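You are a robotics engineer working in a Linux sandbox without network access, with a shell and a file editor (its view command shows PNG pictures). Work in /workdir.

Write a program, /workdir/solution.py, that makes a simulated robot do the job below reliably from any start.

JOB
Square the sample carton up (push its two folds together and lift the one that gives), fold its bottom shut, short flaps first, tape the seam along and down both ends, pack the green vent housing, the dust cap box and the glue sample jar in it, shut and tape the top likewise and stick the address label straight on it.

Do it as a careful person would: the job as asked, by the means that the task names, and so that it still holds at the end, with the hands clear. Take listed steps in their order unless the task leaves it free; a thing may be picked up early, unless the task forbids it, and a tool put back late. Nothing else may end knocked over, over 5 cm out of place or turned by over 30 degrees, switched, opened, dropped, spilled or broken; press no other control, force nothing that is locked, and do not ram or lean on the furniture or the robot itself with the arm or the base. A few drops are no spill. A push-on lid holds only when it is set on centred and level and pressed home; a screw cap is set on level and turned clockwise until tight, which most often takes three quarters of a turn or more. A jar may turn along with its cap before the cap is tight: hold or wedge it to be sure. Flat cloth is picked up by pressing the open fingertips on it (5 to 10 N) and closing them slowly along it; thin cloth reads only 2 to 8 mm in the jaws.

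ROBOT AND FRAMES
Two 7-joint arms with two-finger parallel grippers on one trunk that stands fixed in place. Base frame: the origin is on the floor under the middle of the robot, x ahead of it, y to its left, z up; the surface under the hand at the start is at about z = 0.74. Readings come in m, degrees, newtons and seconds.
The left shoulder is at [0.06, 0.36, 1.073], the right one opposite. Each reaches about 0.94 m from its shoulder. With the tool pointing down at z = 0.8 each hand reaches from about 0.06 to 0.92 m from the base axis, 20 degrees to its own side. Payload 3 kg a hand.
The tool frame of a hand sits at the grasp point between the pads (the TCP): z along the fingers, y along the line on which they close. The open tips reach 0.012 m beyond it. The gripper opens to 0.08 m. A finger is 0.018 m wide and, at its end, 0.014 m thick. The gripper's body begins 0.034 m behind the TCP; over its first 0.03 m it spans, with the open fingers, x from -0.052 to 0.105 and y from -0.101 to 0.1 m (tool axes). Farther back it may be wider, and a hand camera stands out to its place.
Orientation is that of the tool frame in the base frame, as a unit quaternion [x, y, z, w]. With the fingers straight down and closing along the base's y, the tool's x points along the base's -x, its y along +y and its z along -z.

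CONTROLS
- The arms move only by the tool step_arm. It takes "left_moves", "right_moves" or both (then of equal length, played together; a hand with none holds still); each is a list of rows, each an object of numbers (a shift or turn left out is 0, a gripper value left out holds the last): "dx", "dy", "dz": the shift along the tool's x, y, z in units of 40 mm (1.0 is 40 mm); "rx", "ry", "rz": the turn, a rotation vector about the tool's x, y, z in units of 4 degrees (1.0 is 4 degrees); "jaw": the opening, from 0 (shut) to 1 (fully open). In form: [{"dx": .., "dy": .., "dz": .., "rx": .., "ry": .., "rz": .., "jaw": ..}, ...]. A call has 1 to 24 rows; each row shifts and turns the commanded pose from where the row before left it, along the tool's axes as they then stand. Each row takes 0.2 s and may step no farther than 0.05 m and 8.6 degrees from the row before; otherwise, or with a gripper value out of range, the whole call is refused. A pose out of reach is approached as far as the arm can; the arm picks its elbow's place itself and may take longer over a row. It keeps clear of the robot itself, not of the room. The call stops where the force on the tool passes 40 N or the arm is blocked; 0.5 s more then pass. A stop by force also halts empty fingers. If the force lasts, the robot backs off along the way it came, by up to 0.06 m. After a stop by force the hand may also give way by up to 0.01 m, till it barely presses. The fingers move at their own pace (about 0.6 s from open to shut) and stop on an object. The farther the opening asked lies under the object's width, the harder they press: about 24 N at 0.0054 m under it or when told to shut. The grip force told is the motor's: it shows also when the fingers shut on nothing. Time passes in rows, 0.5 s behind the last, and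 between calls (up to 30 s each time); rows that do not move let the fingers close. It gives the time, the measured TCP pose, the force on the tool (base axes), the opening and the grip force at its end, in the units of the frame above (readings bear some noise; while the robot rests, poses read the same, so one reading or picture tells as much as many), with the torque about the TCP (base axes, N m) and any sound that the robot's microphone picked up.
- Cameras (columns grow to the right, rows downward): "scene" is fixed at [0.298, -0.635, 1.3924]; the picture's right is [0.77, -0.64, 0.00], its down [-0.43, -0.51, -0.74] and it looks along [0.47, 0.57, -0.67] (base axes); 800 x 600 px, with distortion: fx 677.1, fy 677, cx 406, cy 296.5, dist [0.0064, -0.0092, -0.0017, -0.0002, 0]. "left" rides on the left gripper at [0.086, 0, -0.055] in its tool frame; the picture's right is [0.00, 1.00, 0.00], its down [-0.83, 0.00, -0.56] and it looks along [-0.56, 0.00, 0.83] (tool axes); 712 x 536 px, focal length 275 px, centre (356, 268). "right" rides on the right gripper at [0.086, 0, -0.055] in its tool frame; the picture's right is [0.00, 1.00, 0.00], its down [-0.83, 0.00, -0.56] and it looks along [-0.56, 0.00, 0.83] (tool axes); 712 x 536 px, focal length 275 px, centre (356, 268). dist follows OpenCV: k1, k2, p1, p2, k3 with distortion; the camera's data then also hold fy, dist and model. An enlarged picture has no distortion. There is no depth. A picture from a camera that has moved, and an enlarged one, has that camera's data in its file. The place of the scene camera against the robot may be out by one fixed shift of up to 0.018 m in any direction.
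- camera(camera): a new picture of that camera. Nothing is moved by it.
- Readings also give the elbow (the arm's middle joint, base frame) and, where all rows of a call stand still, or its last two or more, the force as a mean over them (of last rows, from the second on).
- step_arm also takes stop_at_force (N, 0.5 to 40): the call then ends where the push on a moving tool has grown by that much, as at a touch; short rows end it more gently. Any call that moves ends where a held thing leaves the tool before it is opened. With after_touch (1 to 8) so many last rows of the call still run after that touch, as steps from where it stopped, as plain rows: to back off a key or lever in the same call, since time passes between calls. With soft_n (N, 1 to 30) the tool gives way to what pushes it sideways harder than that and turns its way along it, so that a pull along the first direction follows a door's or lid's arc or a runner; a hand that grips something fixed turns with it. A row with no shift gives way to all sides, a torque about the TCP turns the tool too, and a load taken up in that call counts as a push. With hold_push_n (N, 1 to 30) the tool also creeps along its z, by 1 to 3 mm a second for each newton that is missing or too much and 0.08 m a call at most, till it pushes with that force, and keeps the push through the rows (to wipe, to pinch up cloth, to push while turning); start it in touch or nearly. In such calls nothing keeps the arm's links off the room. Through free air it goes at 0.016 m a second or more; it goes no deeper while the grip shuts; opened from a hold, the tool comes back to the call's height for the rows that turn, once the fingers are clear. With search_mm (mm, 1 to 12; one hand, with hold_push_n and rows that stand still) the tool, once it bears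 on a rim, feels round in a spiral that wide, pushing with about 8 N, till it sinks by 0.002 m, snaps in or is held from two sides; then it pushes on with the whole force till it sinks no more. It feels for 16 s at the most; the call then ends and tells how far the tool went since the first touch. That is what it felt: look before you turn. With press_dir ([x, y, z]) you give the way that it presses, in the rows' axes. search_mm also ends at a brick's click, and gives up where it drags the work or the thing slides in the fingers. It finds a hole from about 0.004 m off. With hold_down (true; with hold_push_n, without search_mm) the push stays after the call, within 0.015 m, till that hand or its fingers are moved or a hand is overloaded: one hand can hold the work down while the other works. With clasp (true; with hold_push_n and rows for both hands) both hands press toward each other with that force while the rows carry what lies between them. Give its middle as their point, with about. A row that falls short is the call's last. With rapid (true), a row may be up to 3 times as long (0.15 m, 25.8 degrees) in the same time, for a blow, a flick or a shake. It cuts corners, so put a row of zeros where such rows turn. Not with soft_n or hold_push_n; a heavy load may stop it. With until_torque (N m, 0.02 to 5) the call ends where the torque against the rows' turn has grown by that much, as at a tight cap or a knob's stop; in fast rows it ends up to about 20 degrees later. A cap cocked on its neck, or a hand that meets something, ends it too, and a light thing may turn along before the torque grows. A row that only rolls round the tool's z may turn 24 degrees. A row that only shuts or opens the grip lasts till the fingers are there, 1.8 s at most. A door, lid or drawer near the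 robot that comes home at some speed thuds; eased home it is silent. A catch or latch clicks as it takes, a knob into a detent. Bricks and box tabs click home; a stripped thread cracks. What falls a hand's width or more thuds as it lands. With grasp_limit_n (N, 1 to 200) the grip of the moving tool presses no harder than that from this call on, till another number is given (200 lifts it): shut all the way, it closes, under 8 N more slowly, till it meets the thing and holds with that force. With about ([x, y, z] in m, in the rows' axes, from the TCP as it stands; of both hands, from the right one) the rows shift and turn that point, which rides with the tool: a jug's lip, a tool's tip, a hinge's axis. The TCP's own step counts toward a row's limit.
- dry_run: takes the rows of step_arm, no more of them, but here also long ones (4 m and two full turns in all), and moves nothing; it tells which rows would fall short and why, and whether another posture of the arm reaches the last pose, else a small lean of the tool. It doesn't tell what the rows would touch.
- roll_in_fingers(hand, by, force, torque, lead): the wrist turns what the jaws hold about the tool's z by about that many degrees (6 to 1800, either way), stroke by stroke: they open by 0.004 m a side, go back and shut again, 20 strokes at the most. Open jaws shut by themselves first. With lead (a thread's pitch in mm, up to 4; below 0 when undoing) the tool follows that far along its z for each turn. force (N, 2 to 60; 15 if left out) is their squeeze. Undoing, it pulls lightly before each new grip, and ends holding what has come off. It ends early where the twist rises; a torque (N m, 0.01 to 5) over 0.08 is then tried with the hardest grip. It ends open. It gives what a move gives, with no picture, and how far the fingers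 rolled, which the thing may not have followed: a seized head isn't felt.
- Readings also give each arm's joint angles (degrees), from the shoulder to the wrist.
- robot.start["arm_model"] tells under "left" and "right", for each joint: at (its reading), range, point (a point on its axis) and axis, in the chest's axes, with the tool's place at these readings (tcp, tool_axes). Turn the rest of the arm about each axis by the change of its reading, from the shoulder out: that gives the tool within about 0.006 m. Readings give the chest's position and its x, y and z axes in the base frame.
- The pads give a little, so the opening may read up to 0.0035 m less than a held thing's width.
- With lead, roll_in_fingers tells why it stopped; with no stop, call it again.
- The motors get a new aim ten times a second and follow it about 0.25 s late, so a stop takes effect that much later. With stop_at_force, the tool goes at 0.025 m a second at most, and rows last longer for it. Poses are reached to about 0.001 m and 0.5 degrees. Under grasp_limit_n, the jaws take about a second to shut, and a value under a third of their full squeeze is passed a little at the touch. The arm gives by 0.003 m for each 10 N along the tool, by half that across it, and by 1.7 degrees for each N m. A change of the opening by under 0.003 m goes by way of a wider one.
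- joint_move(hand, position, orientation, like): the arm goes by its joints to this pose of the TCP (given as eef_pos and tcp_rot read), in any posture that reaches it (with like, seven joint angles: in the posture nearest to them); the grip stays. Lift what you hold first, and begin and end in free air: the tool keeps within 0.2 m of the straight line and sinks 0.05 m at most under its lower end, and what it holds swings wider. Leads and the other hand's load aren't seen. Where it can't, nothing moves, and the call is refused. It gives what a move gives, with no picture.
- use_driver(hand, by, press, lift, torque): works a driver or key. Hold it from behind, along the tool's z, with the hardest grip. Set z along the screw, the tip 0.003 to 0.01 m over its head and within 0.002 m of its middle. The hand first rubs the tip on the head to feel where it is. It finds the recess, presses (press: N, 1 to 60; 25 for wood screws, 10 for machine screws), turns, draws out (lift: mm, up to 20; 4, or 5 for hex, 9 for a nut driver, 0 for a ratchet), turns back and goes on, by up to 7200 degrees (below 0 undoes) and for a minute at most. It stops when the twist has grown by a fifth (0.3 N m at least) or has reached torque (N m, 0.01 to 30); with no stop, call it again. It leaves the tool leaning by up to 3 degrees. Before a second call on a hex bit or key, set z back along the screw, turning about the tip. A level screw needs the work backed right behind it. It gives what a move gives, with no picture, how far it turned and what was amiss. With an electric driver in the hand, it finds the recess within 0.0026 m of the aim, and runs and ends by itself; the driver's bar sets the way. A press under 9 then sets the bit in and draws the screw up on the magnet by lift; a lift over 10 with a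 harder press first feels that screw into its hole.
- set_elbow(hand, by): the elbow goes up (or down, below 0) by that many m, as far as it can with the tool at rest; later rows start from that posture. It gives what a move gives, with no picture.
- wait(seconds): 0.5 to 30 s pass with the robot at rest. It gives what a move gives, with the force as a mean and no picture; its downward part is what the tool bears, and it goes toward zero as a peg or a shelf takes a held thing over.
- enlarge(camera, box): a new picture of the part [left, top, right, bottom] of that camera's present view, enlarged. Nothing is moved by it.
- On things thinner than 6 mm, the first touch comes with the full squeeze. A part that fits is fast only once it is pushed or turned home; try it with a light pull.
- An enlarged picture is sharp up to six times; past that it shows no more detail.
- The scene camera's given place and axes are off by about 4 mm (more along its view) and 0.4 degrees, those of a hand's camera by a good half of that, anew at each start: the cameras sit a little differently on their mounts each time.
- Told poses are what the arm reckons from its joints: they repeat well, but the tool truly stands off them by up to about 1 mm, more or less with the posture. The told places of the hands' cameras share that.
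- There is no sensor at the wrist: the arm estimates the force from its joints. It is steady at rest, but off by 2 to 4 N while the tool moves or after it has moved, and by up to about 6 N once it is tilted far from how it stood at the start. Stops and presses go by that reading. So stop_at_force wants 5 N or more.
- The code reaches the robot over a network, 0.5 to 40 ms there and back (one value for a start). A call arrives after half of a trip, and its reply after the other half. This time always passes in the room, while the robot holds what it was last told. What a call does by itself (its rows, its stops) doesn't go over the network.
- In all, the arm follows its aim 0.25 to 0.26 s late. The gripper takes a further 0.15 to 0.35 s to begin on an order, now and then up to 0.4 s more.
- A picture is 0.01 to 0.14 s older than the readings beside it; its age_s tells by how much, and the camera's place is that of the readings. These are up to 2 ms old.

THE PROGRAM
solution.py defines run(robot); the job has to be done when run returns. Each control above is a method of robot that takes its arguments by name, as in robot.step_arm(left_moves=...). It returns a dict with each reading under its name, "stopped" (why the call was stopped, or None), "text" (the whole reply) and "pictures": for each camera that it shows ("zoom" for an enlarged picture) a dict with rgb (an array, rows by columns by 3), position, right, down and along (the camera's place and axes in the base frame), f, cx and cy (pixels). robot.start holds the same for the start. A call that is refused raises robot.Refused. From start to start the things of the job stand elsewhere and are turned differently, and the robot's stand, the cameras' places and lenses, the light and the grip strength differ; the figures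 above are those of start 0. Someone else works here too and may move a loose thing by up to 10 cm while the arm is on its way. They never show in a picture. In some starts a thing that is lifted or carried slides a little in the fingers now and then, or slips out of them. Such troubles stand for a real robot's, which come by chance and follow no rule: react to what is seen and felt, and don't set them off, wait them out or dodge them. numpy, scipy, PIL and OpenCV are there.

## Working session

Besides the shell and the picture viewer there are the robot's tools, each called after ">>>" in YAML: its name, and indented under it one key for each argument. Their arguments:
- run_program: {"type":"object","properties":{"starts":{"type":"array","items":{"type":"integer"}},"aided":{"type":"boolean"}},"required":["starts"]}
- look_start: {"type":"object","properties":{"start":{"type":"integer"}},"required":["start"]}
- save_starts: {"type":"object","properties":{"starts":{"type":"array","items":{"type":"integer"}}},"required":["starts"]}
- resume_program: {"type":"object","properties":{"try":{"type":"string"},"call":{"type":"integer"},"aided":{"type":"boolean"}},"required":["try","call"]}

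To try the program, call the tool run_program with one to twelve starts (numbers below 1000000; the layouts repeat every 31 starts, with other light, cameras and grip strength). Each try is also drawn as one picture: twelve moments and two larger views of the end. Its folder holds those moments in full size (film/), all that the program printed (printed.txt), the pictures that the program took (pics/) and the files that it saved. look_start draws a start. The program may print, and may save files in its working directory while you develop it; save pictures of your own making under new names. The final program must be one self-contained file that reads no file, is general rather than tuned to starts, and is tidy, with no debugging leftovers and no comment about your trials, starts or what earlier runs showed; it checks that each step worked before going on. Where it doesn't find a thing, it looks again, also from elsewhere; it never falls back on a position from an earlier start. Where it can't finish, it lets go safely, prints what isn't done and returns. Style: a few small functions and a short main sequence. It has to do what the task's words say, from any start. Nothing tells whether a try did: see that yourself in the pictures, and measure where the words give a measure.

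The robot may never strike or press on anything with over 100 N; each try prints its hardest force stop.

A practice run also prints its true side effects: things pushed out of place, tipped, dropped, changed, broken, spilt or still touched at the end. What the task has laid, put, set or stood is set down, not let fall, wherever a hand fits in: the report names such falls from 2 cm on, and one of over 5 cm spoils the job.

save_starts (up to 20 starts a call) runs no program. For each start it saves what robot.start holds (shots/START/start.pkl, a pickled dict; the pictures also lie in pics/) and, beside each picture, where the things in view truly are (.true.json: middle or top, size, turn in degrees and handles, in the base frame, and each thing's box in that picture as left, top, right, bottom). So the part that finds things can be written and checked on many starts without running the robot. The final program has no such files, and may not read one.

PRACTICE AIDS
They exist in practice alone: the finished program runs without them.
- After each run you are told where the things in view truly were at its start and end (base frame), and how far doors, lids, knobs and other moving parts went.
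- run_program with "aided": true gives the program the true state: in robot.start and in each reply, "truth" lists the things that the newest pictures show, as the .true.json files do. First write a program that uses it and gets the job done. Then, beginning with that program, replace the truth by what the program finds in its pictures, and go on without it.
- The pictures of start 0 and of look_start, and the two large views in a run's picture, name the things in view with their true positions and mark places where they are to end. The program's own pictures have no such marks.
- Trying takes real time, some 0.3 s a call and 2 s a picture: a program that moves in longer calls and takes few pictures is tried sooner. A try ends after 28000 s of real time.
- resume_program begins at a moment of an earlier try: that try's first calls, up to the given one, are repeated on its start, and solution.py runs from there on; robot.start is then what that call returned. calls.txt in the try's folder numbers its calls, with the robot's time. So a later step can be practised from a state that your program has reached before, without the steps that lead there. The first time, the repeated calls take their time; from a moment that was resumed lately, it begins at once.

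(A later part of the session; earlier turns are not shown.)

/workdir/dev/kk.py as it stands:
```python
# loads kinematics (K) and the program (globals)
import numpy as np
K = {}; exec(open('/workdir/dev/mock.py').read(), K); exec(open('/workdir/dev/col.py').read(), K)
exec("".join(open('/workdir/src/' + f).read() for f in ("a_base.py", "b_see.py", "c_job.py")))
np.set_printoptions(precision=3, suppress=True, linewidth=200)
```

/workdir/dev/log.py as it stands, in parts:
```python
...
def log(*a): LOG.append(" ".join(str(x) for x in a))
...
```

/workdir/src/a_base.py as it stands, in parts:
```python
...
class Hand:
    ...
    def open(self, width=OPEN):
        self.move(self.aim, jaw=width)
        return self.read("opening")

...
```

```bash
cd /workdir && for r in runs/081*161* runs/081*167* runs/081*168*; do echo $r; grep -n "out of reach\|TROUBLE\|^==" $r/log.txt | cut -c1-150; done
```

```text
runs/081_start161
2:== find the things (call 0) {}
14:== clear the work area (call 9) {'next workplace': (0.71, 0.3275, 0.0), 'label': (0.8613, 0.0601, -0.2), 'vent housing': (0.6156, 0.1684, 127.7), '
34:== square the carton up (call 30) {'next workplace': (0.71, 0.3275, 0.0), 'label': (0.8613, 0.0601, -0.2), 'vent housing': (0.6156, 0.1684, 127.7),
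70:== fold the bottom (call 67) {'next workplace': (0.71, 0.3275, 0.0), 'label': (0.8613, 0.0601, -0.2), 'vent housing': (0.6156, 0.1684, 127.7), 'dus
82:== tape the bottom (call 81) {'next workplace': (0.71, 0.3275, 0.0), 'label': (0.8613, 0.0601, -0.2), 'vent housing': (0.6156, 0.1684, 127.7), 'dus
100:   TROUBLE the tape gun has slipped out of the fingers
177:== turn the carton over (call 172) {'next workplace': (0.71, 0.3275, 0.0), 'label': (0.8613, 0.0601, -0.2), 'vent housing': (0.6156, 0.1684, 127.7
195:== pack the goods (call 193) {'next workplace': (0.71, 0.3275, 0.0), 'label': (0.8613, 0.0601, -0.2), 'vent housing': (0.6156, 0.1684, 127.7), 'du
230:   TROUBLE injected drop in row 1
276:   TROUBLE injected drop in row 5
314:== fold the top (call 323) {'next workplace': (0.71, 0.3275, 0.0), 'label': (0.8613, 0.0601, -0.2), 'flat carton': (0.6438, -0.1857, -0.6), 'tape 
316:   ! 325 fold_short_flaps<fold_shut left hand out of reach, approached as far as the arm can: row 1 (row 1: the arm would meet the other arm; shor
318:   TROUBLE a pose is out of reach
320:   ! 327 rise<let_go left hand out of reach, approached as far as the arm can: row 1 (row 1: the arm would meet the other arm; short by 0.016 m an
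322:   ! 328 rise<let_go left hand out of reach, approached as far as the arm can: row 1 (row 1: the arm would meet the other arm; short by 0.02 m and
324:   ! 329 rise<let_go left hand out of reach, approached as far as the arm can: row 1 (row 1: the arm would meet the other arm; short by 0.02 m and
326:   ! 330 rise<let_go left hand out of reach, approached as far as the arm can: row 1 (row 1: the arm would meet the other arm; short by 0.02 m and
328:   ! 331 rise<let_go left hand out of reach, approached as far as the arm can: row 1 (row 1: the arm would meet the other arm; short by 0.02 m and
330:   ! 332 rise<let_go left hand out of reach, approached as far as the arm can: row 1 (row 1: the arm would meet the other arm; short by 0.02 m and
332:   ! 333 rise<let_go left hand out of reach, approached as far as the arm can: row 1 (row 1: the arm would meet the other arm; short by 0.02 m and
334:   ! 334 rise<let_go left hand out of reach, approached as far as the arm can: row 1 (row 1: the arm would meet the other arm; short by 0.02 m and
336:   ! 335 rise<let_go left hand out of reach, approached as far as the arm can: row 1 (row 1: the arm would meet the other arm; short by 0.02 m and
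338:   ! 336 rise<let_go left hand out of reach, approached as far as the arm can: row 1 (row 1: the arm would meet the other arm; short by 0.02 m and
340:   ! 337 rise<let_go left hand out of reach, approached as far as the arm can: row 1 (row 1: the arm would meet the other arm; short by 0.02 m and
342:   ! 338 rise<let_go left hand out of reach, approached as far as the arm can: row 1 (row 1: the arm would meet the other arm; short by 0.02 m and
353:   ! 350 fold_short_flaps<fold_shut left hand out of reach, approached as far as the arm can: row 2 (row 2: the arm would meet the other arm; shor
355:   TROUBLE a pose is out of reach
357:   ! 352 rise<let_go left hand out of reach, approached as far as the arm can: row 1 (row 1: the arm would meet the other arm; short by 0.022 m an
359:   ! 353 rise<let_go left hand out of reach, approached as far as the arm can: row 1 (row 1: the arm would meet the other arm; short by 0.023 m an
361:   ! 354 rise<let_go left hand out of reach, approached as far as the arm can: row 1 (row 1: the arm would meet the other arm; short by 0.023 m an
363:   ! 355 rise<let_go left hand out of reach, approached as far as the arm can: row 1 (row 1: the arm would meet the other arm; short by 0.023 m an
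365:   ! 356 rise<let_go left hand out of reach, approached as far as the arm can: row 1 (row 1: the arm would meet the other arm; short by 0.023 m an
367:   ! 357 rise<let_go left hand out of reach, approached as far as the arm can: row 1 (row 1: the arm would meet the other arm; short by 0.023 m an
369:   ! 358 rise<let_go left hand out of reach, approached as far as the arm can: row 1 (row 1: the arm would meet the other arm; short by 0.023 m an
371:   ! 359 rise<let_go left hand out of reach, approached as far as the arm can: row 1 (row 1: the arm would meet the other arm; short by 0.023 m an
373:   ! 360 rise<let_go left hand out of reach, approached as far as the arm can: row 1 (row 1: the arm would meet the other arm; short by 0.023 m an
375:   ! 361 rise<let_go left hand out of reach, approached as far as the arm can: row 1 (row 1: the arm would meet the other arm; short by 0.023 m an
377:   ! 362 rise<let_go left hand out of reach, approached as far as the arm can: row 1 (row 1: the arm would meet the other arm; short by 0.023 m an
379:   ! 363 rise<let_go left hand out of reach, approached as far as the arm can: row 1 (row 1: the arm would meet the other arm; short by 0.023 m an
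383:   ! 366 travel<park left hand out of reach, approached as far as the arm can: row 3 (row 3: the arm would meet the other arm; short by 0.026 m an
385:   ! 367 rise<park left hand out of reach, approached as far as the arm can: row 1 (row 1: the arm would meet the other arm; short by 0.012 m and 
387:   ! 368 rise<park left hand out of reach, approached as far as the arm can: row 1 (row 1: the arm would meet the other arm; short by 0.025 m and 
389:   ! 369 rise<park left hand out of reach, approached as far as the arm can: row 1 (row 1: the arm would meet the other arm; short by 0.025 m and 
391:   ! 370 rise<park left hand out of reach, approached as far as the arm can: row 1 (row 1: the arm would meet the other arm; short by 0.025 m and 
393:   ! 371 rise<park left hand out of reach, approached as far as the arm can: row 1 (row 1: the arm would meet the other arm; short by 0.025 m and 
395:   ! 372 rise<park left hand out of reach, approached as far as the arm can: row 1 (row 1: the arm would meet the other arm; short by 0.025 m and 
397:   ! 373 rise<park left hand out of reach, approached as far as the arm can: row 1 (row 1: the arm would meet the other arm; short by 0.025 m and 
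399:   ! 374 rise<park left hand out of reach, approached as far as the arm can: row 1 (row 1: the arm would meet the other arm; short by 0.025 m and 
401:   ! 375 rise<park left hand out of reach, approached as far as the arm can: row 1 (row 1: the arm would meet the other arm; short by 0.025 m and 
403:   ! 376 rise<park left hand out of reach, approached as far as the arm can: row 1 (row 1: the arm would meet the other arm; short by 0.025 m and 
405:   ! 377 rise<park left hand out of reach, approached as far as the arm can: row 1 (row 1: the arm would meet the other arm; short by 0.025 m and 
407:   ! 378 rise<park left hand out of reach, approached as far as the arm can: row 1 (row 1: the arm would meet the other arm; short by 0.025 m and 
411:   ! 381 travel<fold_short_flaps left hand out of reach, approached as far as the arm can: row 17 (row 17: the arm would meet the other arm; short
413:   TROUBLE a pose is out of reach
415:   ! 383 rise<let_go left hand out of reach, approached as far as the arm can: row 1 (row 1: the arm would meet the other arm; short by 0.019 m an
417:   ! 384 rise<let_go left hand out of reach, approached as far as the arm can: row 1 (row 1: the arm would meet the other arm; short by 0.021 m an
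419:   ! 385 rise<let_go left hand out of reach, approached as far as the arm can: row 1 (row 1: the arm would meet the other arm; short by 0.021 m an
421:   ! 386 rise<let_go left hand out of reach, approached as far as the arm can: row 1 (row 1: the arm would meet the other arm; short by 0.021 m an
423:   ! 387 rise<let_go left hand out of reach, approached as far as the arm can: row 1 (row 1: the arm would meet the other arm; short by 0.021 m an
425:   ! 388 rise<let_go left hand out of reach, approached as far as the arm can: row 1 (row 1: the arm would meet the other arm; short by 0.021 m an
427:   ! 389 rise<let_go left hand out of reach, approached as far as the arm can: row 1 (row 1: the arm would meet the other arm; short by 0.021 m an
429:   ! 390 rise<let_go left hand out of reach, approached as far as the arm can: row 1 (row 1: the arm would meet the other arm; short by 0.021 m an
431:   ! 391 rise<let_go left hand out of reach, approached as far as the arm can: row 1 (row 1: the arm would meet the other arm; short by 0.021 m an
433:   ! 392 rise<let_go left hand out of reach, approached as far as the arm can: row 1 (row 1: the arm would meet the other arm; short by 0.021 m an
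435:   ! 393 rise<let_go left hand out of reach, approached as far as the arm can: row 1 (row 1: the arm would meet the other arm; short by 0.021 m an
437:   ! 394 rise<let_go left hand out of reach, approached as far as the arm can: row 1 (row 1: the arm would meet the other arm; short by 0.021 m an
441:   ! 397 travel<park left hand out of reach, approached as far as the arm can: row 2 (row 2: the arm would meet the other arm; short by 0.02 m and
443:   ! 398 rise<park left hand out of reach, approached as far as the arm can: row 1 (row 1: the arm would meet the other arm; short by 0.02 m and 0
445:   ! 399 rise<park left hand out of reach, approached as far as the arm can: row 1 (row 1: the arm would meet the other arm; short by 0.02 m and 0
447:   ! 400 rise<park left hand out of reach, approached as far as the arm can: row 1 (row 1: the arm would meet the other arm; short by 0.02 m and 0
449:   ! 401 rise<park left hand out of reach, approached as far as the arm can: row 1 (row 1: the arm would meet the other arm; short by 0.02 m and 0
451:   ! 402 rise<park left hand out of reach, approached as far as the arm can: row 1 (row 1: the arm would meet the other arm; short by 0.02 m and 0
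453:   ! 403 rise<park left hand out of reach, approached as far as the arm can: row 1 (row 1: the arm would meet the other arm; short by 0.02 m and 0
455:   ! 404 rise<park left hand out of reach, approached as far as the arm can: row 1 (row 1: the arm would meet the other arm; short by 0.02 m and 0
457:   ! 405 rise<park left hand out of reach, approached as far as the arm can: row 1 (row 1: the arm would meet the other arm; short by 0.02 m and 0
459:   ! 406 rise<park left hand out of reach, approached as far as the arm can: row 1 (row 1: the arm would meet the other arm; short by 0.02 m and 0
461:   ! 407 rise<park left hand out of reach, approached as far as the arm can: row 1 (row 1: the arm would meet the other arm; short by 0.02 m and 0
463:   ! 408 rise<park left hand out of reach, approached as far as the arm can: row 1 (row 1: the arm would meet the other arm; short by 0.02 m and 0
465:   ! 409 rise<park left hand out of reach, approached as far as the arm can: row 1 (row 1: the arm would meet the other arm; short by 0.02 m and 0
480:== tape the top (call 426) {'next workplace': (0.71, 0.3275, 0.0), 'label': (0.8613, 0.0601, -0.2), 'flat carton': (0.6438, -0.1857, -0.6), 'tape 
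541:== stick the label on (call 479) {'next workplace': (0.71, 0.3275, 0.0), 'label': (0.8613, 0.0601, -0.2), 'flat carton': (0.6438, -0.1857, -0.6), 
runs/081_start167
2:== find the things (call 0) {}
12:== clear the work area (call 7) {'next workplace': (0.71, 0.2796, 0.0), 'label': (0.8593, 0.0102, -0.2), 'vent housing': (0.6178, 0.0255, 47.0), 'd
37:== square the carton up (call 31) {'next workplace': (0.71, 0.2796, 0.0), 'label': (0.8593, 0.0102, -0.2), 'vent housing': (0.6033, 0.2524, 119.8),
73:== fold the bottom (call 68) {'next workplace': (0.71, 0.2796, 0.0), 'label': (0.8593, 0.0102, -0.2), 'vent housing': (0.6033, 0.2524, 119.8), 'dus
85:== tape the bottom (call 82) {'next workplace': (0.71, 0.2796, 0.0), 'label': (0.8593, 0.0102, -0.2), 'vent housing': (0.6033, 0.2524, 119.8), 'dus
103:   TROUBLE the tape gun has slipped out of the fingers
142:   TROUBLE stopped in row 9 (right hand): the held thing left the tool; the commanded pose is now the measured one
277:== turn the carton over (call 287) {'next workplace': (0.71, 0.2796, 0.0), 'label': (0.8593, 0.0102, -0.2), 'vent housing': (0.6033, 0.2524, 119.8
295:== pack the goods (call 308) {'next workplace': (0.71, 0.2796, 0.0), 'label': (0.8593, 0.0102, -0.2), 'vent housing': (0.6033, 0.2524, 119.8), 'du
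307:   TROUBLE injected drop in row 15
329:   TROUBLE injected drop in row 12
422:== fold the top (call 446) {'next workplace': (0.71, 0.2796, 0.0), 'label': (0.8593, 0.0102, -0.2), 'flat carton': (0.6453, -0.2215, -1.0), 'tape 
428:   ! 454 fold_short_flaps<fold_shut left hand out of reach, approached as far as the arm can: row 2 (row 2: the arm would meet the other arm; shor
430:   TROUBLE a pose is out of reach
432:   ! 456 rise<let_go left hand out of reach, approached as far as the arm can: row 1 (row 1: the arm would meet the other arm; short by 0.023 m an
434:   ! 457 rise<let_go left hand out of reach, approached as far as the arm can: row 1 (row 1: the arm would meet the other arm; short by 0.024 m an
436:   ! 458 rise<let_go left hand out of reach, approached as far as the arm can: row 1 (row 1: the arm would meet the other arm; short by 0.024 m an
438:   ! 459 rise<let_go left hand out of reach, approached as far as the arm can: row 1 (row 1: the arm would meet the other arm; short by 0.024 m an
440:   ! 460 rise<let_go left hand out of reach, approached as far as the arm can: row 1 (row 1: the arm would meet the other arm; short by 0.024 m an
442:   ! 461 rise<let_go left hand out of reach, approached as far as the arm can: row 1 (row 1: the arm would meet the other arm; short by 0.024 m an
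444:   ! 462 rise<let_go left hand out of reach, approached as far as the arm can: row 1 (row 1: the arm would meet the other arm; short by 0.024 m an
446:   ! 463 rise<let_go left hand out of reach, approached as far as the arm can: row 1 (row 1: the arm would meet the other arm; short by 0.024 m an
448:   ! 464 rise<let_go left hand out of reach, approached as far as the arm can: row 1 (row 1: the arm would meet the other arm; short by 0.024 m an
450:   ! 465 rise<let_go left hand out of reach, approached as far as the arm can: row 1 (row 1: the arm would meet the other arm; short by 0.024 m an
452:   ! 466 rise<let_go left hand out of reach, approached as far as the arm can: row 1 (row 1: the arm would meet the other arm; short by 0.024 m an
454:   ! 467 rise<let_go left hand out of reach, approached as far as the arm can: row 1 (row 1: the arm would meet the other arm; short by 0.024 m an
458:   ! 470 travel<park left hand out of reach, approached as far as the arm can: row 3 (row 3: the arm would meet the other arm; short by 0.032 m an
460:   ! 471 rise<park left hand out of reach, approached as far as the arm can: row 1 (row 1: the arm would meet the other arm; short by 0.015 m and 
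462:   ! 472 rise<park left hand out of reach, approached as far as the arm can: row 1 (row 1: the arm would meet the other arm; short by 0.015 m and 
464:   ! 473 rise<park left hand out of reach, approached as far as the arm can: row 1 (row 1: the arm would meet the other arm; short by 0.015 m and 
466:   ! 474 rise<park left hand out of reach, approached as far as the arm can: row 1 (row 1: the arm would meet the other arm; short by 0.015 m and 
468:   ! 475 rise<park left hand out of reach, approached as far as the arm can: row 1 (row 1: the arm would meet the other arm; short by 0.015 m and 
470:   ! 476 rise<park left hand out of reach, approached as far as the arm can: row 1 (row 1: the arm would meet the other arm; short by 0.015 m and 
472:   ! 477 rise<park left hand out of reach, approached as far as the arm can: row 1 (row 1: the arm would meet the other arm; short by 0.015 m and 
474:   ! 478 rise<park left hand out of reach, approached as far as the arm can: row 1 (row 1: the arm would meet the other arm; short by 0.015 m and 
476:   ! 479 rise<park left hand out of reach, approached as far as the arm can: row 1 (row 1: the arm would meet the other arm; short by 0.015 m and 
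478:   ! 480 rise<park left hand out of reach, approached as far as the arm can: row 1 (row 1: the arm would meet the other arm; short by 0.015 m and 
480:   ! 481 rise<park left hand out of reach, approached as far as the arm can: row 1 (row 1: the arm would meet the other arm; short by 0.015 m and 
482:   ! 482 rise<park left hand out of reach, approached as far as the arm can: row 1 (row 1: the arm would meet the other arm; short by 0.015 m and 
486:   ! 485 travel<fold_short_flaps left hand out of reach, approached as far as the arm can: row 17 (row 17: the arm would meet the other arm; short
488:   TROUBLE a pose is out of reach
490:   ! 487 rise<let_go left hand out of reach, approached as far as the arm can: row 1 (row 1: the arm would meet the other arm; short by 0.021 m an
492:   ! 488 rise<let_go left hand out of reach, approached as far as the arm can: row 1 (row 1: the arm would meet the other arm; short by 0.022 m an
494:   ! 489 rise<let_go left hand out of reach, approached as far as the arm can: row 1 (row 1: the arm would meet the other arm; short by 0.022 m an
496:   ! 490 rise<let_go left hand out of reach, approached as far as the arm can: row 1 (row 1: the arm would meet the other arm; short by 0.022 m an
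498:   ! 491 rise<let_go left hand out of reach, approached as far as the arm can: row 1 (row 1: the arm would meet the other arm; short by 0.022 m an
500:   ! 492 rise<let_go left hand out of reach, approached as far as the arm can: row 1 (row 1: the arm would meet the other arm; short by 0.022 m an
502:   ! 493 rise<let_go left hand out of reach, approached as far as the arm can: row 1 (row 1: the arm would meet the other arm; short by 0.022 m an
504:   ! 494 rise<let_go left hand out of reach, approached as far as the arm can: row 1 (row 1: the arm would meet the other arm; short by 0.022 m an
506:   ! 495 rise<let_go left hand out of reach, approached as far as the arm can: row 1 (row 1: the arm would meet the other arm; short by 0.022 m an
508:   ! 496 rise<let_go left hand out of reach, approached as far as the arm can: row 1 (row 1: the arm would meet the other arm; short by 0.022 m an
510:   ! 497 rise<let_go left hand out of reach, approached as far as the arm can: row 1 (row 1: the arm would meet the other arm; short by 0.022 m an
512:   ! 498 rise<let_go left hand out of reach, approached as far as the arm can: row 1 (row 1: the arm would meet the other arm; short by 0.022 m an
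516:   ! 501 travel<park left hand out of reach, approached as far as the arm can: row 2 (row 2: the arm would meet the other arm; short by 0.019 m an
518:   ! 502 rise<park left hand out of reach, approached as far as the arm can: row 1 (row 1: the arm would meet the other arm; short by 0.019 m and 
520:   ! 503 rise<park left hand out of reach, approached as far as the arm can: row 1 (row 1: the arm would meet the other arm; short by 0.02 m and 0
522:   ! 504 rise<park left hand out of reach, approached as far as the arm can: row 1 (row 1: the arm would meet the other arm; short by 0.02 m and 0
524:   ! 505 rise<park left hand out of reach, approached as far as the arm can: row 1 (row 1: the arm would meet the other arm; short by 0.02 m and 0
526:   ! 506 rise<park left hand out of reach, approached as far as the arm can: row 1 (row 1: the arm would meet the other arm; short by 0.02 m and 0
528:   ! 507 rise<park left hand out of reach, approached as far as the arm can: row 1 (row 1: the arm would meet the other arm; short by 0.02 m and 0
530:   ! 508 rise<park left hand out of reach, approached as far as the arm can: row 1 (row 1: the arm would meet the other arm; short by 0.02 m and 0
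532:   ! 509 rise<park left hand out of reach, approached as far as the arm can: row 1 (row 1: the arm would meet the other arm; short by 0.02 m and 0
534:   ! 510 rise<park left hand out of reach, approached as far as the arm can: row 1 (row 1: the arm would meet the other arm; short by 0.02 m and 0
536:   ! 511 rise<park left hand out of reach, approached as far as the arm can: row 1 (row 1: the arm would meet the other arm; short by 0.02 m and 0
538:   ! 512 rise<park left hand out of reach, approached as far as the arm can: row 1 (row 1: the arm would meet the other arm; short by 0.02 m and 0
540:   ! 513 rise<park left hand out of reach, approached as far as the arm can: row 1 (row 1: the arm would meet the other arm; short by 0.02 m and 0
555:== tape the top (call 530) {'next workplace': (0.71, 0.2796, 0.0), 'label': (0.8593, 0.0102, -0.2), 'flat carton': (0.6453, -0.2215, -1.0), 'tape 
616:== stick the label on (call 584) {'next workplace': (0.71, 0.2796, 0.0), 'label': (0.8593, 0.0102, -0.2), 'flat carton': (0.6453, -0.2215, -1.0), 
runs/081_start168
2:== find the things (call 0) {}
14:== clear the work area (call 9) {'next workplace': (0.71, 0.2317, 0.0), 'label': (0.8593, -0.0391, 0.2), 'vent housing': (0.6023, -0.1287, 168.2), 
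59:== square the carton up (call 54) {'next workplace': (0.71, 0.2317, 0.0), 'label': (0.8593, -0.0391, 0.2), 'vent housing': (0.6041, 0.2021, 119.5),
100:== fold the bottom (call 96) {'next workplace': (0.71, 0.2317, 0.0), 'label': (0.8593, -0.0391, 0.2), 'vent housing': (0.6041, 0.2021, 119.5), 'du
112:== tape the bottom (call 110) {'next workplace': (0.71, 0.2317, 0.0), 'label': (0.8593, -0.0391, 0.2), 'vent housing': (0.6041, 0.2021, 119.5), 'd
173:== turn the carton over (call 164) {'next workplace': (0.71, 0.2317, 0.0), 'label': (0.8593, -0.0391, 0.2), 'vent housing': (0.6041, 0.2021, 119.5
191:== pack the goods (call 185) {'next workplace': (0.71, 0.2317, 0.0), 'label': (0.8593, -0.0391, 0.2), 'vent housing': (0.6041, 0.2021, 119.5), 'du
206:   TROUBLE injected drop in row 2
247:   TROUBLE injected drop in row 16
315:   ! 320 travel<bring_to_work left hand out of reach, approached as far as the arm can: row 8 (row 8: the arm would meet the other arm; short by 0
317:   TROUBLE a pose is out of reach
326:   ! 330 travel<bring_to_work left hand out of reach, approached as far as the arm can: row 8 (row 8: the arm would meet the other arm; short by 0
328:   TROUBLE a pose is out of reach
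344:== fold the top (call 346) {'next workplace': (0.71, 0.2317, 0.0), 'label': (0.8593, -0.0391, 0.2), 'flat carton': (0.6479, -0.2215, -0.8), 'tape 
356:== tape the top (call 361) {'next workplace': (0.71, 0.2317, 0.0), 'label': (0.8593, -0.0391, 0.2), 'flat carton': (0.6479, -0.2215, -0.8), 'tape 
375:   TROUBLE the tape gun has slipped out of the fingers
396:   ! 403 travel<hold_shut left hand out of reach, approached as far as the arm can: row 15 (row 15: the arm would meet the other arm; short by 0.0
398:   TROUBLE a pose is out of reach
400:   ! 405 rise<let_go left hand out of reach, approached as far as the arm can: row 1 (row 1: the arm would meet the other arm; short by 0.017 m an
402:   ! 406 rise<let_go left hand out of reach, approached as far as the arm can: row 1 (row 1: the arm would meet the other arm; short by 0.02 m and
404:   ! 407 rise<let_go left hand out of reach, approached as far as the arm can: row 1 (row 1: the arm would meet the other arm; short by 0.02 m and
406:   ! 408 rise<let_go left hand out of reach, approached as far as the arm can: row 1 (row 1: the arm would meet the other arm; short by 0.02 m and
408:   ! 409 rise<let_go left hand out of reach, approached as far as the arm can: row 1 (row 1: the arm would meet the other arm; short by 0.02 m and
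410:   ! 410 rise<let_go left hand out of reach, approached as far as the arm can: row 1 (row 1: the arm would meet the other arm; short by 0.02 m and
412:   ! 411 rise<let_go left hand out of reach, approached as far as the arm can: row 1 (row 1: the arm would meet the other arm; short by 0.02 m and
414:   ! 412 rise<let_go left hand out of reach, approached as far as the arm can: row 1 (row 1: the arm would meet the other arm; short by 0.02 m and
416:   ! 413 rise<let_go left hand out of reach, approached as far as the arm can: row 1 (row 1: the arm would meet the other arm; short by 0.02 m and
418:   ! 414 rise<let_go left hand out of reach, approached as far as the arm can: row 1 (row 1: the arm would meet the other arm; short by 0.02 m and
420:   ! 415 rise<let_go left hand out of reach, approached as far as the arm can: row 1 (row 1: the arm would meet the other arm; short by 0.02 m and
422:   ! 416 rise<let_go left hand out of reach, approached as far as the arm can: row 1 (row 1: the arm would meet the other arm; short by 0.02 m and
442:   ! 437 travel<hold_shut left hand out of reach, approached as far as the arm can: row 15 (row 15: the arm would meet the other arm; short by 0.0
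444:   TROUBLE a pose is out of reach
446:   ! 439 rise<let_go left hand out of reach, approached as far as the arm can: row 1 (row 1: the arm would meet the other arm; short by 0.021 m an
448:   ! 440 rise<let_go left hand out of reach, approached as far as the arm can: row 1 (row 1: the arm would meet the other arm; short by 0.021 m an
450:   ! 441 rise<let_go left hand out of reach, approached as far as the arm can: row 1 (row 1: the arm would meet the other arm; short by 0.021 m an
452:   ! 442 rise<let_go left hand out of reach, approached as far as the arm can: row 1 (row 1: the arm would meet the other arm; short by 0.021 m an
454:   ! 443 rise<let_go left hand out of reach, approached as far as the arm can: row 1 (row 1: the arm would meet the other arm; short by 0.021 m an
456:   ! 444 rise<let_go left hand out of reach, approached as far as the arm can: row 1 (row 1: the arm would meet the other arm; short by 0.021 m an
458:   ! 445 rise<let_go left hand out of reach, approached as far as the arm can: row 1 (row 1: the arm would meet the other arm; short by 0.021 m an
460:   ! 446 rise<let_go left hand out of reach, approached as far as the arm can: row 1 (row 1: the arm would meet the other arm; short by 0.021 m an
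462:   ! 447 rise<let_go left hand out of reach, approached as far as the arm can: row 1 (row 1: the arm would meet the other arm; short by 0.021 m an
464:   ! 448 rise<let_go left hand out of reach, approached as far as the arm can: row 1 (row 1: the arm would meet the other arm; short by 0.021 m an
466:   ! 449 rise<let_go left hand out of reach, approached as far as the arm can: row 1 (row 1: the arm would meet the other arm; short by 0.021 m an
468:   ! 450 rise<let_go left hand out of reach, approached as far as the arm can: row 1 (row 1: the arm would meet the other arm; short by 0.021 m an
489:   ! 472 travel<hold_shut left hand out of reach, approached as far as the arm can: row 15 (row 15: the arm would meet the other arm; short by 0.0
491:   TROUBLE a pose is out of reach
493:   ! 474 rise<let_go left hand out of reach, approached as far as the arm can: row 1 (row 1: the arm would meet the other arm; short by 0.015 m an
495:   ! 475 rise<let_go left hand out of reach, approached as far as the arm can: row 1 (row 1: the arm would meet the other arm; short by 0.02 m and
497:   ! 476 rise<let_go left hand out of reach, approached as far as the arm can: row 1 (row 1: the arm would meet the other arm; short by 0.02 m and
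499:   ! 477 rise<let_go left hand out of reach, approached as far as the arm can: row 1 (row 1: the arm would meet the other arm; short by 0.02 m and
501:   ! 478 rise<let_go left hand out of reach, approached as far as the arm can: row 1 (row 1: the arm would meet the other arm; short by 0.02 m and
503:   ! 479 rise<let_go left hand out of reach, approached as far as the arm can: row 1 (row 1: the arm would meet the other arm; short by 0.02 m and
505:   ! 480 rise<let_go left hand out of reach, approached as far as the arm can: row 1 (row 1: the arm would meet the other arm; short by 0.02 m and
507:   ! 481 rise<let_go left hand out of reach, approached as far as the arm can: row 1 (row 1: the arm would meet the other arm; short by 0.02 m and
509:   ! 482 rise<let_go left hand out of reach, approached as far as the arm can: row 1 (row 1: the arm would meet the other arm; short by 0.02 m and
511:   ! 483 rise<let_go left hand out of reach, approached as far as the arm can: row 1 (row 1: the arm would meet the other arm; short by 0.02 m and
513:   ! 484 rise<let_go left hand out of reach, approached as far as the arm can: row 1 (row 1: the arm would meet the other arm; short by 0.02 m and
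515:   ! 485 rise<let_go left hand out of reach, approached as far as the arm can: row 1 (row 1: the arm would meet the other arm; short by 0.02 m and
522:   TROUBLE tape seam does not work
```

```bash
cd /workdir && cat lg; D=runs/081_start161 ./lg 318 326 | cut -c1-330; echo; D=runs/081_start161 ./lg 413 416 | cut -c1-330; echo; grep "^== fold the top" runs/079_start151/log.txt | cut -c1-40
```

```text
#!/bin/bash
# lg first last : log lines of the last run (env D) by call number, without joints
cd /workdir; D=${D:-$(ls -d runs/* | tail -1)}
awk -v a=${1:-0} -v b=${2:-9999} '/^#/{n=substr($1,2)+0} n>=a&&n<=b' $D/log.txt | sed -E "${Q:-s/ q\([^)]*\)//g}" | sed -E "s/<[a-z_<>]+//; s/ o(79|80)\.[0-9]//g; s/ \{.*//" | cut -c1-${W:-230}
#318 650s travel L[521,-112,950] e0,0,0 F1,-2,0 o60.0 R[766,-202,951] e0,1,0 F1,-1,0 o60.0 | c[615,-235,792 159 90] w88 b90,90,?,90 t-1,-1,-51,-50
#319 652s bring_to_work L[522,-112,900] e0,0,0 F1,-2,1 o60.0 R[765,-204,900] e0,-1,-1 F-3,0,1 o60.0 | c[615,-235,792 159 90] w88 b90,90,?,90 t-1,-1,-51,-50
#320 653s bring_to_work L[522,-112,901] e1,1,1 F3,0,2 o3.1 R[765,-204,900] e-1,-1,0 F-2,-2,0 o3.1 | c[616,-235,792 158 90] w88 b90,90,90,? t-7,-8,-51,-50
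#321 658s bring_to_work L[524,-115,901] e1,1,0 F0,-1,0 o3.1 R[767,-204,900] e0,0,0 F-2,-2,3 o3.1 | c[618,-237,792 159 90] w88 b90,90,90,? t-8,-8,-51,-50
#322 659s bring_to_work L[524,-115,901] e1,1,0 F0,-3,0 o40.1 R[767,-204,900] e-1,0,0 F1,1,-1 o40.1 | c[618,-237,792 159 90] w88 b90,90,90,? t-1,-1,-51,-50
#323 660s bring_to_work L[523,-115,951] e1,1,0 F0,-1,0 o40.1 R[766,-204,950] e-1,1,0 F1,-1,0 o40.1 | c[618,-237,792 159 90] w88 b90,90,90,? t-1,-1,-51,-50
== fold the top (call 323)
#324 662s travel L[506,-108,952] e0,1,0 F1,-2,0 o0.0 R[783,-210,951] e-1,0,0 F1,-1,-1 o0.0 | c[618,-237,792 159 90] w88 b90,90,90,? t-1,-1,-51,-50
   ! 325 fold_short_flaps left hand out of reach, approached as far as the arm can: row 1 (row 1: the arm would meet the other arm; short by 0.022 m and 1.0 degrees)
#325 663s fold_short_flaps L[506,-109,933] e0,0,0 F0,-1,0 o0.0 R[784,-211,911] e0,0,0 F-1,-1,0 o0.0 | c[618,-237,792 159 90] w88 b90,90,90,? t-1,-1,-51,-50
   TROUBLE a pose is out of reach
#326 664s open L[506,-109,933] e0,0,0 F0,-1,0 o20.0 | c[618,-237,792 159 90] w88 b90,90,90,? t-1,-1,-51,-50
   ! 327 rise left hand out of reach, approached as far as the arm can: row 1 (row 1: the arm would meet the other arm; short by 0.016 m and 0.0 degrees)

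#413 770s fold_short_flaps L[478,-98,896] e0,1,-1 F2,-2,2 o0.0 R[812,-221,895] e-1,0,-1 F0,-1,-1 o0.0 | c[617,-236,792 159 90] w88 b90,90,?,90 t92,84,-51,-50
#414 772s fold_short_flaps L[478,-98,896] e0,1,0 F2,-2,1 R[811,-221,896] e-1,0,0 F0,0,0 | c[617,-236,792 159 90] w88 b90,90,?,90 t92,84,-51,-50
#416 778s fold_short_flaps L[510,-110,825] e3,0,3 F9,-5,5 R[782,-209,823] e-1,1,0 F-5,1,3 | c[616,-236,792 159 90] w88 b90,90,90,90 t153,139,?,-50

== fold the top (call 230) {'next workpl
```

```bash
cd /workdir && cat dev/log.py; cat dev/kk2.py; cat dev/x_drop.py
```

```text
# ---- development log
import pickle, sys, traceback
np.set_printoptions(precision=4, suppress=True, linewidth=200)
LOG, LOOKS, TRUTH, FRESH, COUNT = [], [], {}, {}, [0]
NAMES = {HOUSING: "green vent housing", BOX: "dust cap box", JAR: "glue sample jar", GUN: "red tape gun", LABEL: "address label", FLAT: "sample carton"}
def log(*a): LOG.append(" ".join(str(x) for x in a))
def where():
    f = sys._getframe(1); out = []
    while f:
        n = f.f_code.co_name
        if n == "_run" or n == "run": break
        if n not in ("play", "move", "both", "call", "<lambda>", "attempt", "look", "_play", "go", "_go", "_look", "<genexpr>"): out.append(n)
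        f = f.f_back
    return "<".join(out[:2])
def ints(v): return ",".join(str(int(round(x))) for x in v)
DROPS, LASTR = {}, [None]   # function name -> list of row counts (while holding) after which the jaws are opened; None skips a carry
def fault(robot, kw):
    f, names = sys._getframe(1), []
    while f: names.append(f.f_code.co_name); f = f.f_back
    key = next((k for k in DROPS if k in names and DROPS[k]), None); hs = [h for h in ("left", "right") if h + "_moves" in kw]
    if not key or len(hs) > 1 or not LASTR[0] or key == "carry_in" and ("set_aside" in names or "pick_up" in names): return
    h = hs[0]; rows = kw[h + "_moves"]
    if not (LASTR[0][h + "_gripper_force"] > 8 and LASTR[0][h + "_opening"] > .012): return
    k = DROPS[key][0]
    if k >= len(rows): DROPS[key][0] -= len(rows); return
    DROPS[key].pop(0); rows = rows[:k] + [{**r, "jaw": LASTR[0][h + "_opening"] / .08 + .12} for r in (rows[k:] + [{}] * 3)[:3]]
    robot.step_arm(**{h + "_moves": rows[:24]}); COUNT[0] += 1
    return {**robot.step_arm(**{h + "_moves": [{"jaw": 0.0}]}), "stopped": f"injected drop in row {k}"}
class Spy:
    def __init__(s, robot): s._r = robot; s.start = robot.start; s.Refused = robot.Refused; s.take(robot.start)
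    def take(s, r):
        FRESH.clear(); FRESH.update({t["name"].replace("sample carton ", ""): t for t in r.get("truth", [])}); TRUTH.update(FRESH)
    def __getattr__(s, name):
        def call(**kw):
            r = fault(s._r, kw) if name == "step_arm" and DROPS else None
            r = r or getattr(s._r, name)(**kw); COUNT[0] += 1; s.take(r); LASTR[0] = r
            extra = [l[:170] for l in r["text"].split("\n") if l and not (l.startswith(("left_", "right_", "chest", "clock", "stops so far", "hardest press")) or "joints allow" in l)]
            if name == "joint_move": log("   JOINT_MOVE", COUNT[0], kw["hand"], ints(r[kw["hand"] + "_joint angles"]))
            if name in ("camera", "enlarge"):
                for cam, p in r["pictures"].items():
                    if p: LOOKS.append(dict(tag=where(), call=COUNT[0], cam=cam, position=p["position"], truth=dict(FRESH)))
            elif extra: log("   !", COUNT[0], where(), *extra)
            return r
        return call
def state():
    g = lambda n: f"{FRESH[n]['now']:.0f}" if n in FRESH else "?"
    c = FRESH.get("sample carton")
    return (f"c[{ints(np.array(c['centre']) * 1000)} {c['yaw']:.0f} {c['tilt']}]" if c else "") + " w" + (g("left wall") if "left wall" in FRESH else g("right wall")) + "".join(" " + e[0] + ",".join(g(f"{w} {e} flap") for w in ("left", "right", "front", "back")) for e in ("bottom", "top"))
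_play0 = Arms.play
def _play(self, paths, *a, **kw):
    try: return _play0(self, paths, *a, **kw)
    finally:
        AIMS[COUNT[0]] = [h.aim.tolist() for h in self.hands]
        log(f"#{COUNT[0]} {self.reply['clock']:.0f}s {where()}", *(f"{h.name[0].upper()}[{ints(h.pose()[:3, 3] * 1000)}] e{ints(h.lag() * 1000)} F{ints(h.read('force'))} o{h.read('opening') * 1000:.1f} q({ints(h.read('joint angles'))})" for h in paths), "|", state())
Arms.play = _play
_go0 = Roller.go
def _go(s, *st, **k):
    v = _go0(s, *st, **k); LOG[-1] = LOG[-1].split("|")[0] + f"aim {st[-1][0]*1000:.1f},{st[-1][1]*1000:.1f},{ints(st[-1][2:])} felt {(s.felt() * 1000).round(1)} rot {difference(s.hand.aim, s.hand.pose())[1][2]:.2f} len {s.length*1000:.1f} g {s.hand.read('gripper_force'):.0f}"; return v
Roller.go = _go
_settle0 = Hand.settle
def _settle(self):
    _settle0(self); AIMS[COUNT[0]] = [h.aim.tolist() for h in self.arms.hands]
Hand.settle = _settle
def true_pose(name, src=TRUTH):
    if name == FLAT and "left wall" in src and src is TRUTH and not MOCK:
        a, b = (np.array(src[n]["centre"]) for n in ("left wall", "back wall")); return at(a[0], a[1], TABLE) @ rz(bearing(a - b) - 90) @ at(0, -.04)
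    t = src[NAMES[name]]; pose = at(*t["centre"][:2], TABLE) @ rz(t["yaw"] + (90 if name in (FLAT, LABEL) else 0))
    return pose @ at(.036, .008) if name == GUN else pose
FIRST, LAST, BENCH, AIM, AIMS, BASE, MOCK = 0, 99, {}, None, {}, 0, False
CAL = None
def resync(arms):
    for h, c in zip(arms.hands, CAL or ()): h.camera, h.gain = map(np.array, c)
    for h, a in zip(arms.hands, AIM or ()): h.aim = np.array(a)
def choose(steps, arms, bench):
    resync(arms)
    bench.update({k: at(v[0], v[1], TABLE) @ rz(v[2]) for k, v in BENCH.items()})
    if FIRST > 2: bench.setdefault(CARTON, WORK)
    return steps[FIRST:LAST + 1]
def begin(name, arms, bench):
    AIMS[-1] = [(np.array(h.camera).tolist(), np.array(h.gain).tolist()) for h in arms.hands]
    log(f"== {name} (call {COUNT[0]})", {k: (round(float(v[0, 3]), 4), round(float(v[1, 3]), 4), round(float(heading(v)), 1)) for k, v in bench.items() if isinstance(k, str)})
def failed(arms): log("FAILED", [f.name for f in traceback.extract_tb(sys.exc_info()[2])][2:], sys.exc_info()[1])
if "sight" in globals():
    _sight0, _fe0, _sf0, _tc0, _lg0 = sight, fit_edges, short_flap_angle, tape_cover, let_go
    def sight(view, bench, name, lie=None):
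        s, p = _sight0(view, bench, name, lie); e = ""
        if NAMES[name] in FRESH: T = true_pose(name, FRESH); e = f"err {ints(difference(T, p)[0][:2] * 1000)},{wrap(heading(p) - heading(T), 180):.0f}"
        log(f"   see {name}{' ' + lie if lie else ''} {s:.2f} at {ints(p[:2, 3] * 1000)},{heading(p):.0f} {e}"); return s, p
    def fit_edges(views, edges, guess, spans):
        s, p = _fe0(views, edges, guess, spans)
        if len(views) > 1: log(f"   see carton {s:.2f} off {ints(difference(guess, p)[0][:2] * 1000)},{difference(guess, p)[1][2]:.1f}")
        return s, p
    _ff0, _fi0 = find_fallen, find_inside
    def told(bench, name): t = TRUTH.get(NAMES[name]); return f"at {ints(bench[name][:3, 3] * 1000)},{heading(bench[name]):.0f}" + (f" true {ints(np.array(t['centre']) * 1000)},{t['yaw']:.0f} tilt {t['tilt']}" if t else "")
    def find_fallen(bench, name, hand): v = _ff0(bench, name, hand); log("   FALLEN", name, v, bench.get((name, LIE)), told(bench, name)); return v
    def find_inside(bench, name, hand): v = _fi0(bench, name, hand); log("   inside" if v else "   NOT INSIDE", name, told(bench, name), "rel", ints(relative(WORK, bench[name])[:2, 3] * 1000)); return v
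    def short_flap_angle(*a): v = _sf0(*a); log("   see flap", v); return v
    def tape_cover(*a): v = _tc0(*a); log("   see tape", ints(np.array(v) * 100)); return v
    def let_go(arms): log("   TROUBLE", sys.exc_info()[1]); _lg0(arms)
_run = run
def run(robot):
    COUNT[0] = BASE; AIMS[BASE] = AIM
    try: _run(Spy(robot))
    except Exception: log("CRASH", traceback.format_exc()[-1200:]); print("CRASH")
    open("log.txt", "w").write("\n".join(LOG) + "\n"); pickle.dump(LOOKS, open("looks.pkl", "wb")); pickle.dump(AIMS, open("aims.pkl", "wb"))
exec(open('/workdir/dev/kk.py').read())
def run_path(path,h,q):
    A=K["frames"](q,h)[-1]; Q=[]; E=0
    for B in path:
        s,r=difference(A,B); n=int(max(1,np.linalg.norm(s)/.04,np.linalg.norm(r)/8))
        for k in range(n): q,e=K["ik"](blend(A,B,(k+1)/n),q,h,8); Q.append(np.degrees(q)); E=max(E,e)
        A=B
    return np.array(Q),E
if __name__=="__main__":
  for r0,tilt in ((-45,48),(-35,46),(-30,46),(-25,46)):
    print("roll",r0,"tilt",tilt)
    for x,y in ((.605,-.22),(.65,-.25),(.61,-.1),(.65,-.17)):
        tube=at(x,y-.012,TABLE); o=[]
        for side,h,qs in ((1,"left",[(-15,17,37,123,14,36,-79),(10,21,10,112,23,43,-87),(-42,48,69,110,-34,48,-52)]),(-1,"right",[(11,15,-12,125,11,41,-11)])):
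            cl=lambda z,half,roll=r0: tube@at(z=z)@ry(roll)@at(0,side*half)@abreast(side,tilt)
            for q in qs:
                Q,E=run_path([cl(.22,.19),cl(.081,.155),cl(.081,.12)]+[cl(.166,.12,r) for r in sweep(r0,r0+90,15)]+[cl(.132,.12,r0+90),cl(.132,.15,r0+90)],h,np.radians(q))
                o.append(f"{h[0]} e{E*1000:.0f} q4>{Q[:,3].min():.0f} q6>{Q[:,5].min():.0f} q7>{Q[:,6].min():.0f}")
        print("  ",x,y," | ".join(o))
_ch = choose
def choose(steps, arms, bench):
    rng = np.random.default_rng(int(abs(arms.left.aim[0, 3]) * 1e4) + int(arms.robot.start["pictures"]["left"]["rgb"].sum() % 1000))
    DROPS.update(straighten_gun=[int(rng.integers(3, 28)) + 55 * int(rng.integers(2))], carry_in=[int(rng.integers(5, 70)), int(rng.integers(5, 70))])
    log("   DROPS", DROPS); return _ch(steps, arms, bench)
```

```bash
cd /workdir && cat > qq <<'EOF'
#!/usr/bin/env python3
# qq RUNGLOB funcregex [nth]: joint angles at the matching log lines
import sys,re,glob
for D in sorted(glob.glob('/workdir/runs/'+sys.argv[1]+'*')):
    try: L=[l for l in open(D+'/log.txt') if l.startswith('#') and re.search(sys.argv[2],l.split()[2])]
    except FileNotFoundError: continue
    if len(sys.argv)>3: L=[L[i] for i in eval('['+sys.argv[3]+']') if -len(L)<=i<len(L)]
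    print(D[-12:], ' || '.join(l.split()[0]+' '+' '.join(re.findall(r'q\(([^)]*)\)',l)) for l in L))
EOF
chmod +x qq; ./qq 081 'travel<fold_short' ; ./qq 079 'travel<fold_short'
```

```text
081_start161 #68 20,22,30,99,-12,63,-56 1,39,16,69,-10,74,-54 || #324 22,25,27,106,-16,50,-53 25,43,-19,75,14,64,-65 || #343 22,27,27,104,-16,53,-54 22,43,-15,74,11,64,-64 || #381 26,26,23,103,-12,53,-56 22,42,-15,75,11,64,-64 || #412 26,26,23,103,-12,53,-56 22,43,-15,74,11,64,-64
081_start162 #79 20,22,30,99,-11,63,-56 2,39,14,69,-9,74,-54 || #297 25,26,24,103,-13,53,-55 11,42,1,75,0,63,-58
081_start163 #69 20,22,30,99,-12,62,-56 5,38,9,69,-6,73,-55
081_start164 #55 13,24,38,98,-16,64,-53 4,39,12,69,-8,73,-55 || #308 4,35,50,102,-31,58,-44 11,41,1,76,0,63,-58
081_start165 #68 20,22,30,99,-12,63,-56 2,39,15,69,-9,73,-54 || #270 25,26,24,103,-13,53,-56 8,42,5,75,-3,63,-57
081_start166 #90 42,19,5,99,-1,62,-63 3,39,12,69,-8,73,-54
081_start167 #69 -1,31,57,97,-28,67,-47 4,39,12,69,-8,74,-55 || #447 33,24,16,105,-9,50,-58 25,43,-19,74,14,65,-66 || #485 26,26,23,104,-12,53,-56 23,43,-16,74,12,64,-64 || #516 26,27,23,102,-12,54,-56 18,42,-9,75,6,64,-62
081_start168 #97 19,22,32,99,-13,63,-56 3,39,13,68,-8,74,-54 || #347 13,30,38,102,-22,55,-50 11,41,1,75,0,64,-58
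079_start151 #48 21,21,28,99,-11,63,-57 6,39,8,68,-5,73,-56 || #231 12,30,39,103,-22,55,-49 13,42,-2,75,2,63,-59
079_start152 #81 14,24,37,98,-16,64,-53 0,40,17,68,-11,74,-53 || #263 13,30,38,103,-22,55,-50 5,42,9,75,-7,64,-55
079_start153 #66 26,20,23,99,-9,63,-58 2,39,15,69,-10,74,-54 || #230 24,26,25,104,-14,53,-55 8,42,5,75,-3,64,-57
079_start154 #72 17,23,34,98,-14,64,-55 3,39,14,69,-9,73,-54
079_start155 #114 23,21,26,99,-10,62,-57 -1,39,18,69,-12,74,-53 || #276 24,27,25,103,-14,53,-55 6,42,8,75,-6,63,-56
079_start156 #73 24,21,25,98,-10,63,-57 1,40,16,68,-11,74,-53 || #239 22,27,28,104,-15,53,-54 9,41,4,75,-3,64,-56
079_start157 #78 15,23,36,98,-15,64,-54 3,39,12,69,-8,73,-54 || #242 17,28,33,103,-18,54,-52 9,41,4,75,-3,63,-57
079_start158 #59 4,28,50,98,-24,65,-49 -2,40,21,68,-14,74,-52 || #240 20,27,30,103,-16,53,-53 5,42,10,75,-7,64,-55
079_start159 #59 13,24,39,98,-17,64,-53 2,39,14,69,-10,73,-54 || #232 24,26,25,103,-14,53,-55 12,42,0,75,0,64,-59
079_start160 #67 30,20,19,99,-8,62,-59 1,39,16,69,-10,74,-54 || #231 24,26,25,103,-14,53,-55 10,42,3,75,-2,64,-57
```

```bash
cd /workdir && for r in 081_start161 081_start167 079_start151 079_start158; do echo $r; awk '/^== pack/{p=1} /^== fold the top/{p=0} p' runs/$r/log.txt | grep "^#" | grep " R\[" | sed -E 's/^(#[0-9]+) [0-9]+s ([^ ]+).* R(\[[^]]*\]).* q\(([^)]*)\) \|.*/\1 \2 \3 \4/' | awk '{print}' | cut -c1-90 | sed -n '1p;4,5p;6~3p' ; done
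```

```text
081_start161
#194 travel<flare [607,-262,954] 26,8,-18,128,21,39,13
#198 travel<park [521,-560,1061] 18,-9,-40,128,-6,59,-64
#222 travel<park [520,-560,1059] 17,-9,-40,129,-7,58,-63
#233 open<let_go [520,-560,1059] 17,-9,-40,129,-7,58,-64
#237 travel<park [520,-560,1059] 17,-9,-39,129,-7,58,-63
#284 open<let_go [520,-560,1060] 17,-9,-39,129,-7,59,-63
#288 travel<park [519,-560,1060] 17,-10,-39,129,-7,59,-64
#318 travel<bring_to_work [766,-202,951] 28,46,-25,70,22,76,-68
#321 bring_to_work<pack [767,-204,900] 27,49,-23,72,22,70,-70
081_start167
#309 travel<flare [607,-263,955] 25,8,-17,128,21,40,13
#313 travel<park [519,-559,1061] 15,-9,-37,129,-7,59,-63
#324 open<let_go [519,-558,1062] 15,-9,-37,129,-7,59,-63
#325 rise<let_go [519,-558,1062] 15,-9,-37,129,-7,59,-63
#338 travel<park [520,-560,1060] 15,-9,-37,129,-6,59,-63
#352 travel<park [520,-560,1060] 15,-9,-37,128,-6,59,-64
#386 travel<park [520,-560,1060] 14,-9,-37,129,-6,59,-64
#421 travel<park [520,-560,1060] 14,-9,-37,128,-6,59,-64
#442 bring_to_work<pack [768,-204,900] 26,49,-22,72,22,70,-69
#445 bring_to_work<pack [768,-203,900] 26,49,-22,72,21,70,-69
079_start151
#134 travel<flare [607,-262,955] 2,8,6,128,16,39,16
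#138 travel<park [520,-560,1058] -9,-7,-14,129,-2,58,-67
#161 travel<park [520,-561,1059] -9,-7,-14,128,-2,59,-67
#166 travel<park [520,-561,1060] -9,-7,-14,128,-2,59,-67
#204 travel<park [520,-560,1060] -9,-7,-14,128,-2,59,-67
#226 bring_to_work<pack [766,-202,900] 12,46,0,73,5,68,-61
#229 bring_to_work<pack [767,-204,899] 12,46,0,73,5,67,-61
079_start158
#159 travel<flare [609,-263,956] -14,9,22,128,12,39,19
#163 travel<park [520,-561,1058] -26,-7,2,128,0,58,-69
#188 travel<park [520,-560,1060] -26,-7,2,128,1,59,-69
#214 travel<park [520,-560,1060] -26,-7,2,128,1,59,-69
#235 bring_to_work<pack [769,-204,900] 4,47,11,72,-4,68,-57
#238 bring_to_work<pack [767,-205,900] 4,47,11,73,-4,68,-56
```

```bash
cd /workdir && cat dev/kk.py; cat dev/kin.py | head -80
```

```text
# loads kinematics (K) and the program (globals)
import numpy as np
K = {}; exec(open('/workdir/dev/mock.py').read(), K); exec(open('/workdir/dev/col.py').read(), K)
exec("".join(open('/workdir/src/' + f).read() for f in ("a_base.py", "b_see.py", "c_job.py")))
np.set_printoptions(precision=3, suppress=True, linewidth=200)
# offline Panda kinematics in the robot's joint readings
import numpy as np
LO = np.radians([-164, -99, -164, 6, -164, -33, -209]); HI = np.radians([164, 99, 164, 174, 164, 179, 119])
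DH = [(0, 0, 0), (0, 0, -1), (0, .316, 1), (.0825, 0, 1), (-.0825, .384, -1), (0, 0, 1), (.088, 0, 1)]
MIR = np.diag([1., -1, 1, 1])
def frames(q, h):
    s = [q[0], q[1], q[2], -q[3], q[4], np.pi - q[5], q[6]]
    M = np.eye(4); M[:3, 3] = (.06, -.36, 1.073); out = []
    for (a, d, al), t in zip(DH, s):
        c, n = np.cos(t), np.sin(t); ca = 1 - abs(al)
        M = M @ np.array([[c, -n, 0, a], [n * ca, c * ca, -al, -al * d], [n * al, c * al, ca, ca * d], [0, 0, 0, 1]])
        out.append(M)
    out.append(M @ np.array([[-1., 0, 0, 0], [0, -1, 0, 0], [0, 0, 1, .207], [0, 0, 0, 1]]))
    return out if h == "right" else [MIR @ F @ MIR for F in out]
SG = np.array([1, 1, 1, -1, 1, -1, 1])
def ik(M, q, h, it=30, null=0.05):
    if h == "left": M = MIR @ M @ MIR
    q = np.array(q, float); lo = LO.copy(); lo[3] = np.radians(20)
    for k in range(it):
        F = frames(q, "right"); E = F[-1]
        Z = np.array([f[:3, 2] for f in F[:7]]) * SG[:, None]; O = np.array([f[:3, 3] for f in F[:7]])
        J = np.vstack([np.cross(Z, E[:3, 3] - O).T, Z.T * .3])
        e = np.r_[M[:3, 3] - E[:3, 3], .3 * Rot.from_matrix(M[:3, :3] @ E[:3, :3].T).as_rotvec()]
        Ji = J.T @ np.linalg.inv(J @ J.T + 2e-4 * np.eye(6))
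        u = (2 * q - lo - HI) / (HI - lo)
        dq = Ji @ e
        if k < it - 3:
            n = np.linalg.svd(J)[2][-1]; dq = dq - n * np.clip(n @ (u ** 5 * 3 + .15 * u), -1, 1) * null
        dq *= min(1, .3 / (abs(dq).max() + 1e-9))
        q = np.clip(q + dq, lo, HI)
    return q, np.linalg.norm(e)
HOME = np.radians([5, 20, 3, 110, 0, 50, 0])
def track(path, h, q=HOME, show=True, names=None):
    A = frames(q, h)[-1]; worst = 0; marg = 999
    for i, B in enumerate(path):
        n = int(max(1, dist(A, B) / .04, ang(A, B) / 10)); w = 0; m = 999
        for k in range(n):
            q, e = ik(blend(A, B, (k + 1) / n), q, h, 8); w = max(w, e)
            lo = LO.copy(); lo[3] = np.radians(27); m = min(m, np.degrees(np.minimum(q - lo, HI - q).min()))
        A = B; worst = max(worst, w); marg = min(marg, m)
        if show:
            F = frames(q, h)
            print(names[i] if names else i, f"err {w*1000:.0f} marg {m:.0f}", np.degrees(q).round().astype(int), "elbow", F[3][:3, 3].round(2), "wrist", F[5][:3, 3].round(2))
    return q, worst, marg
```

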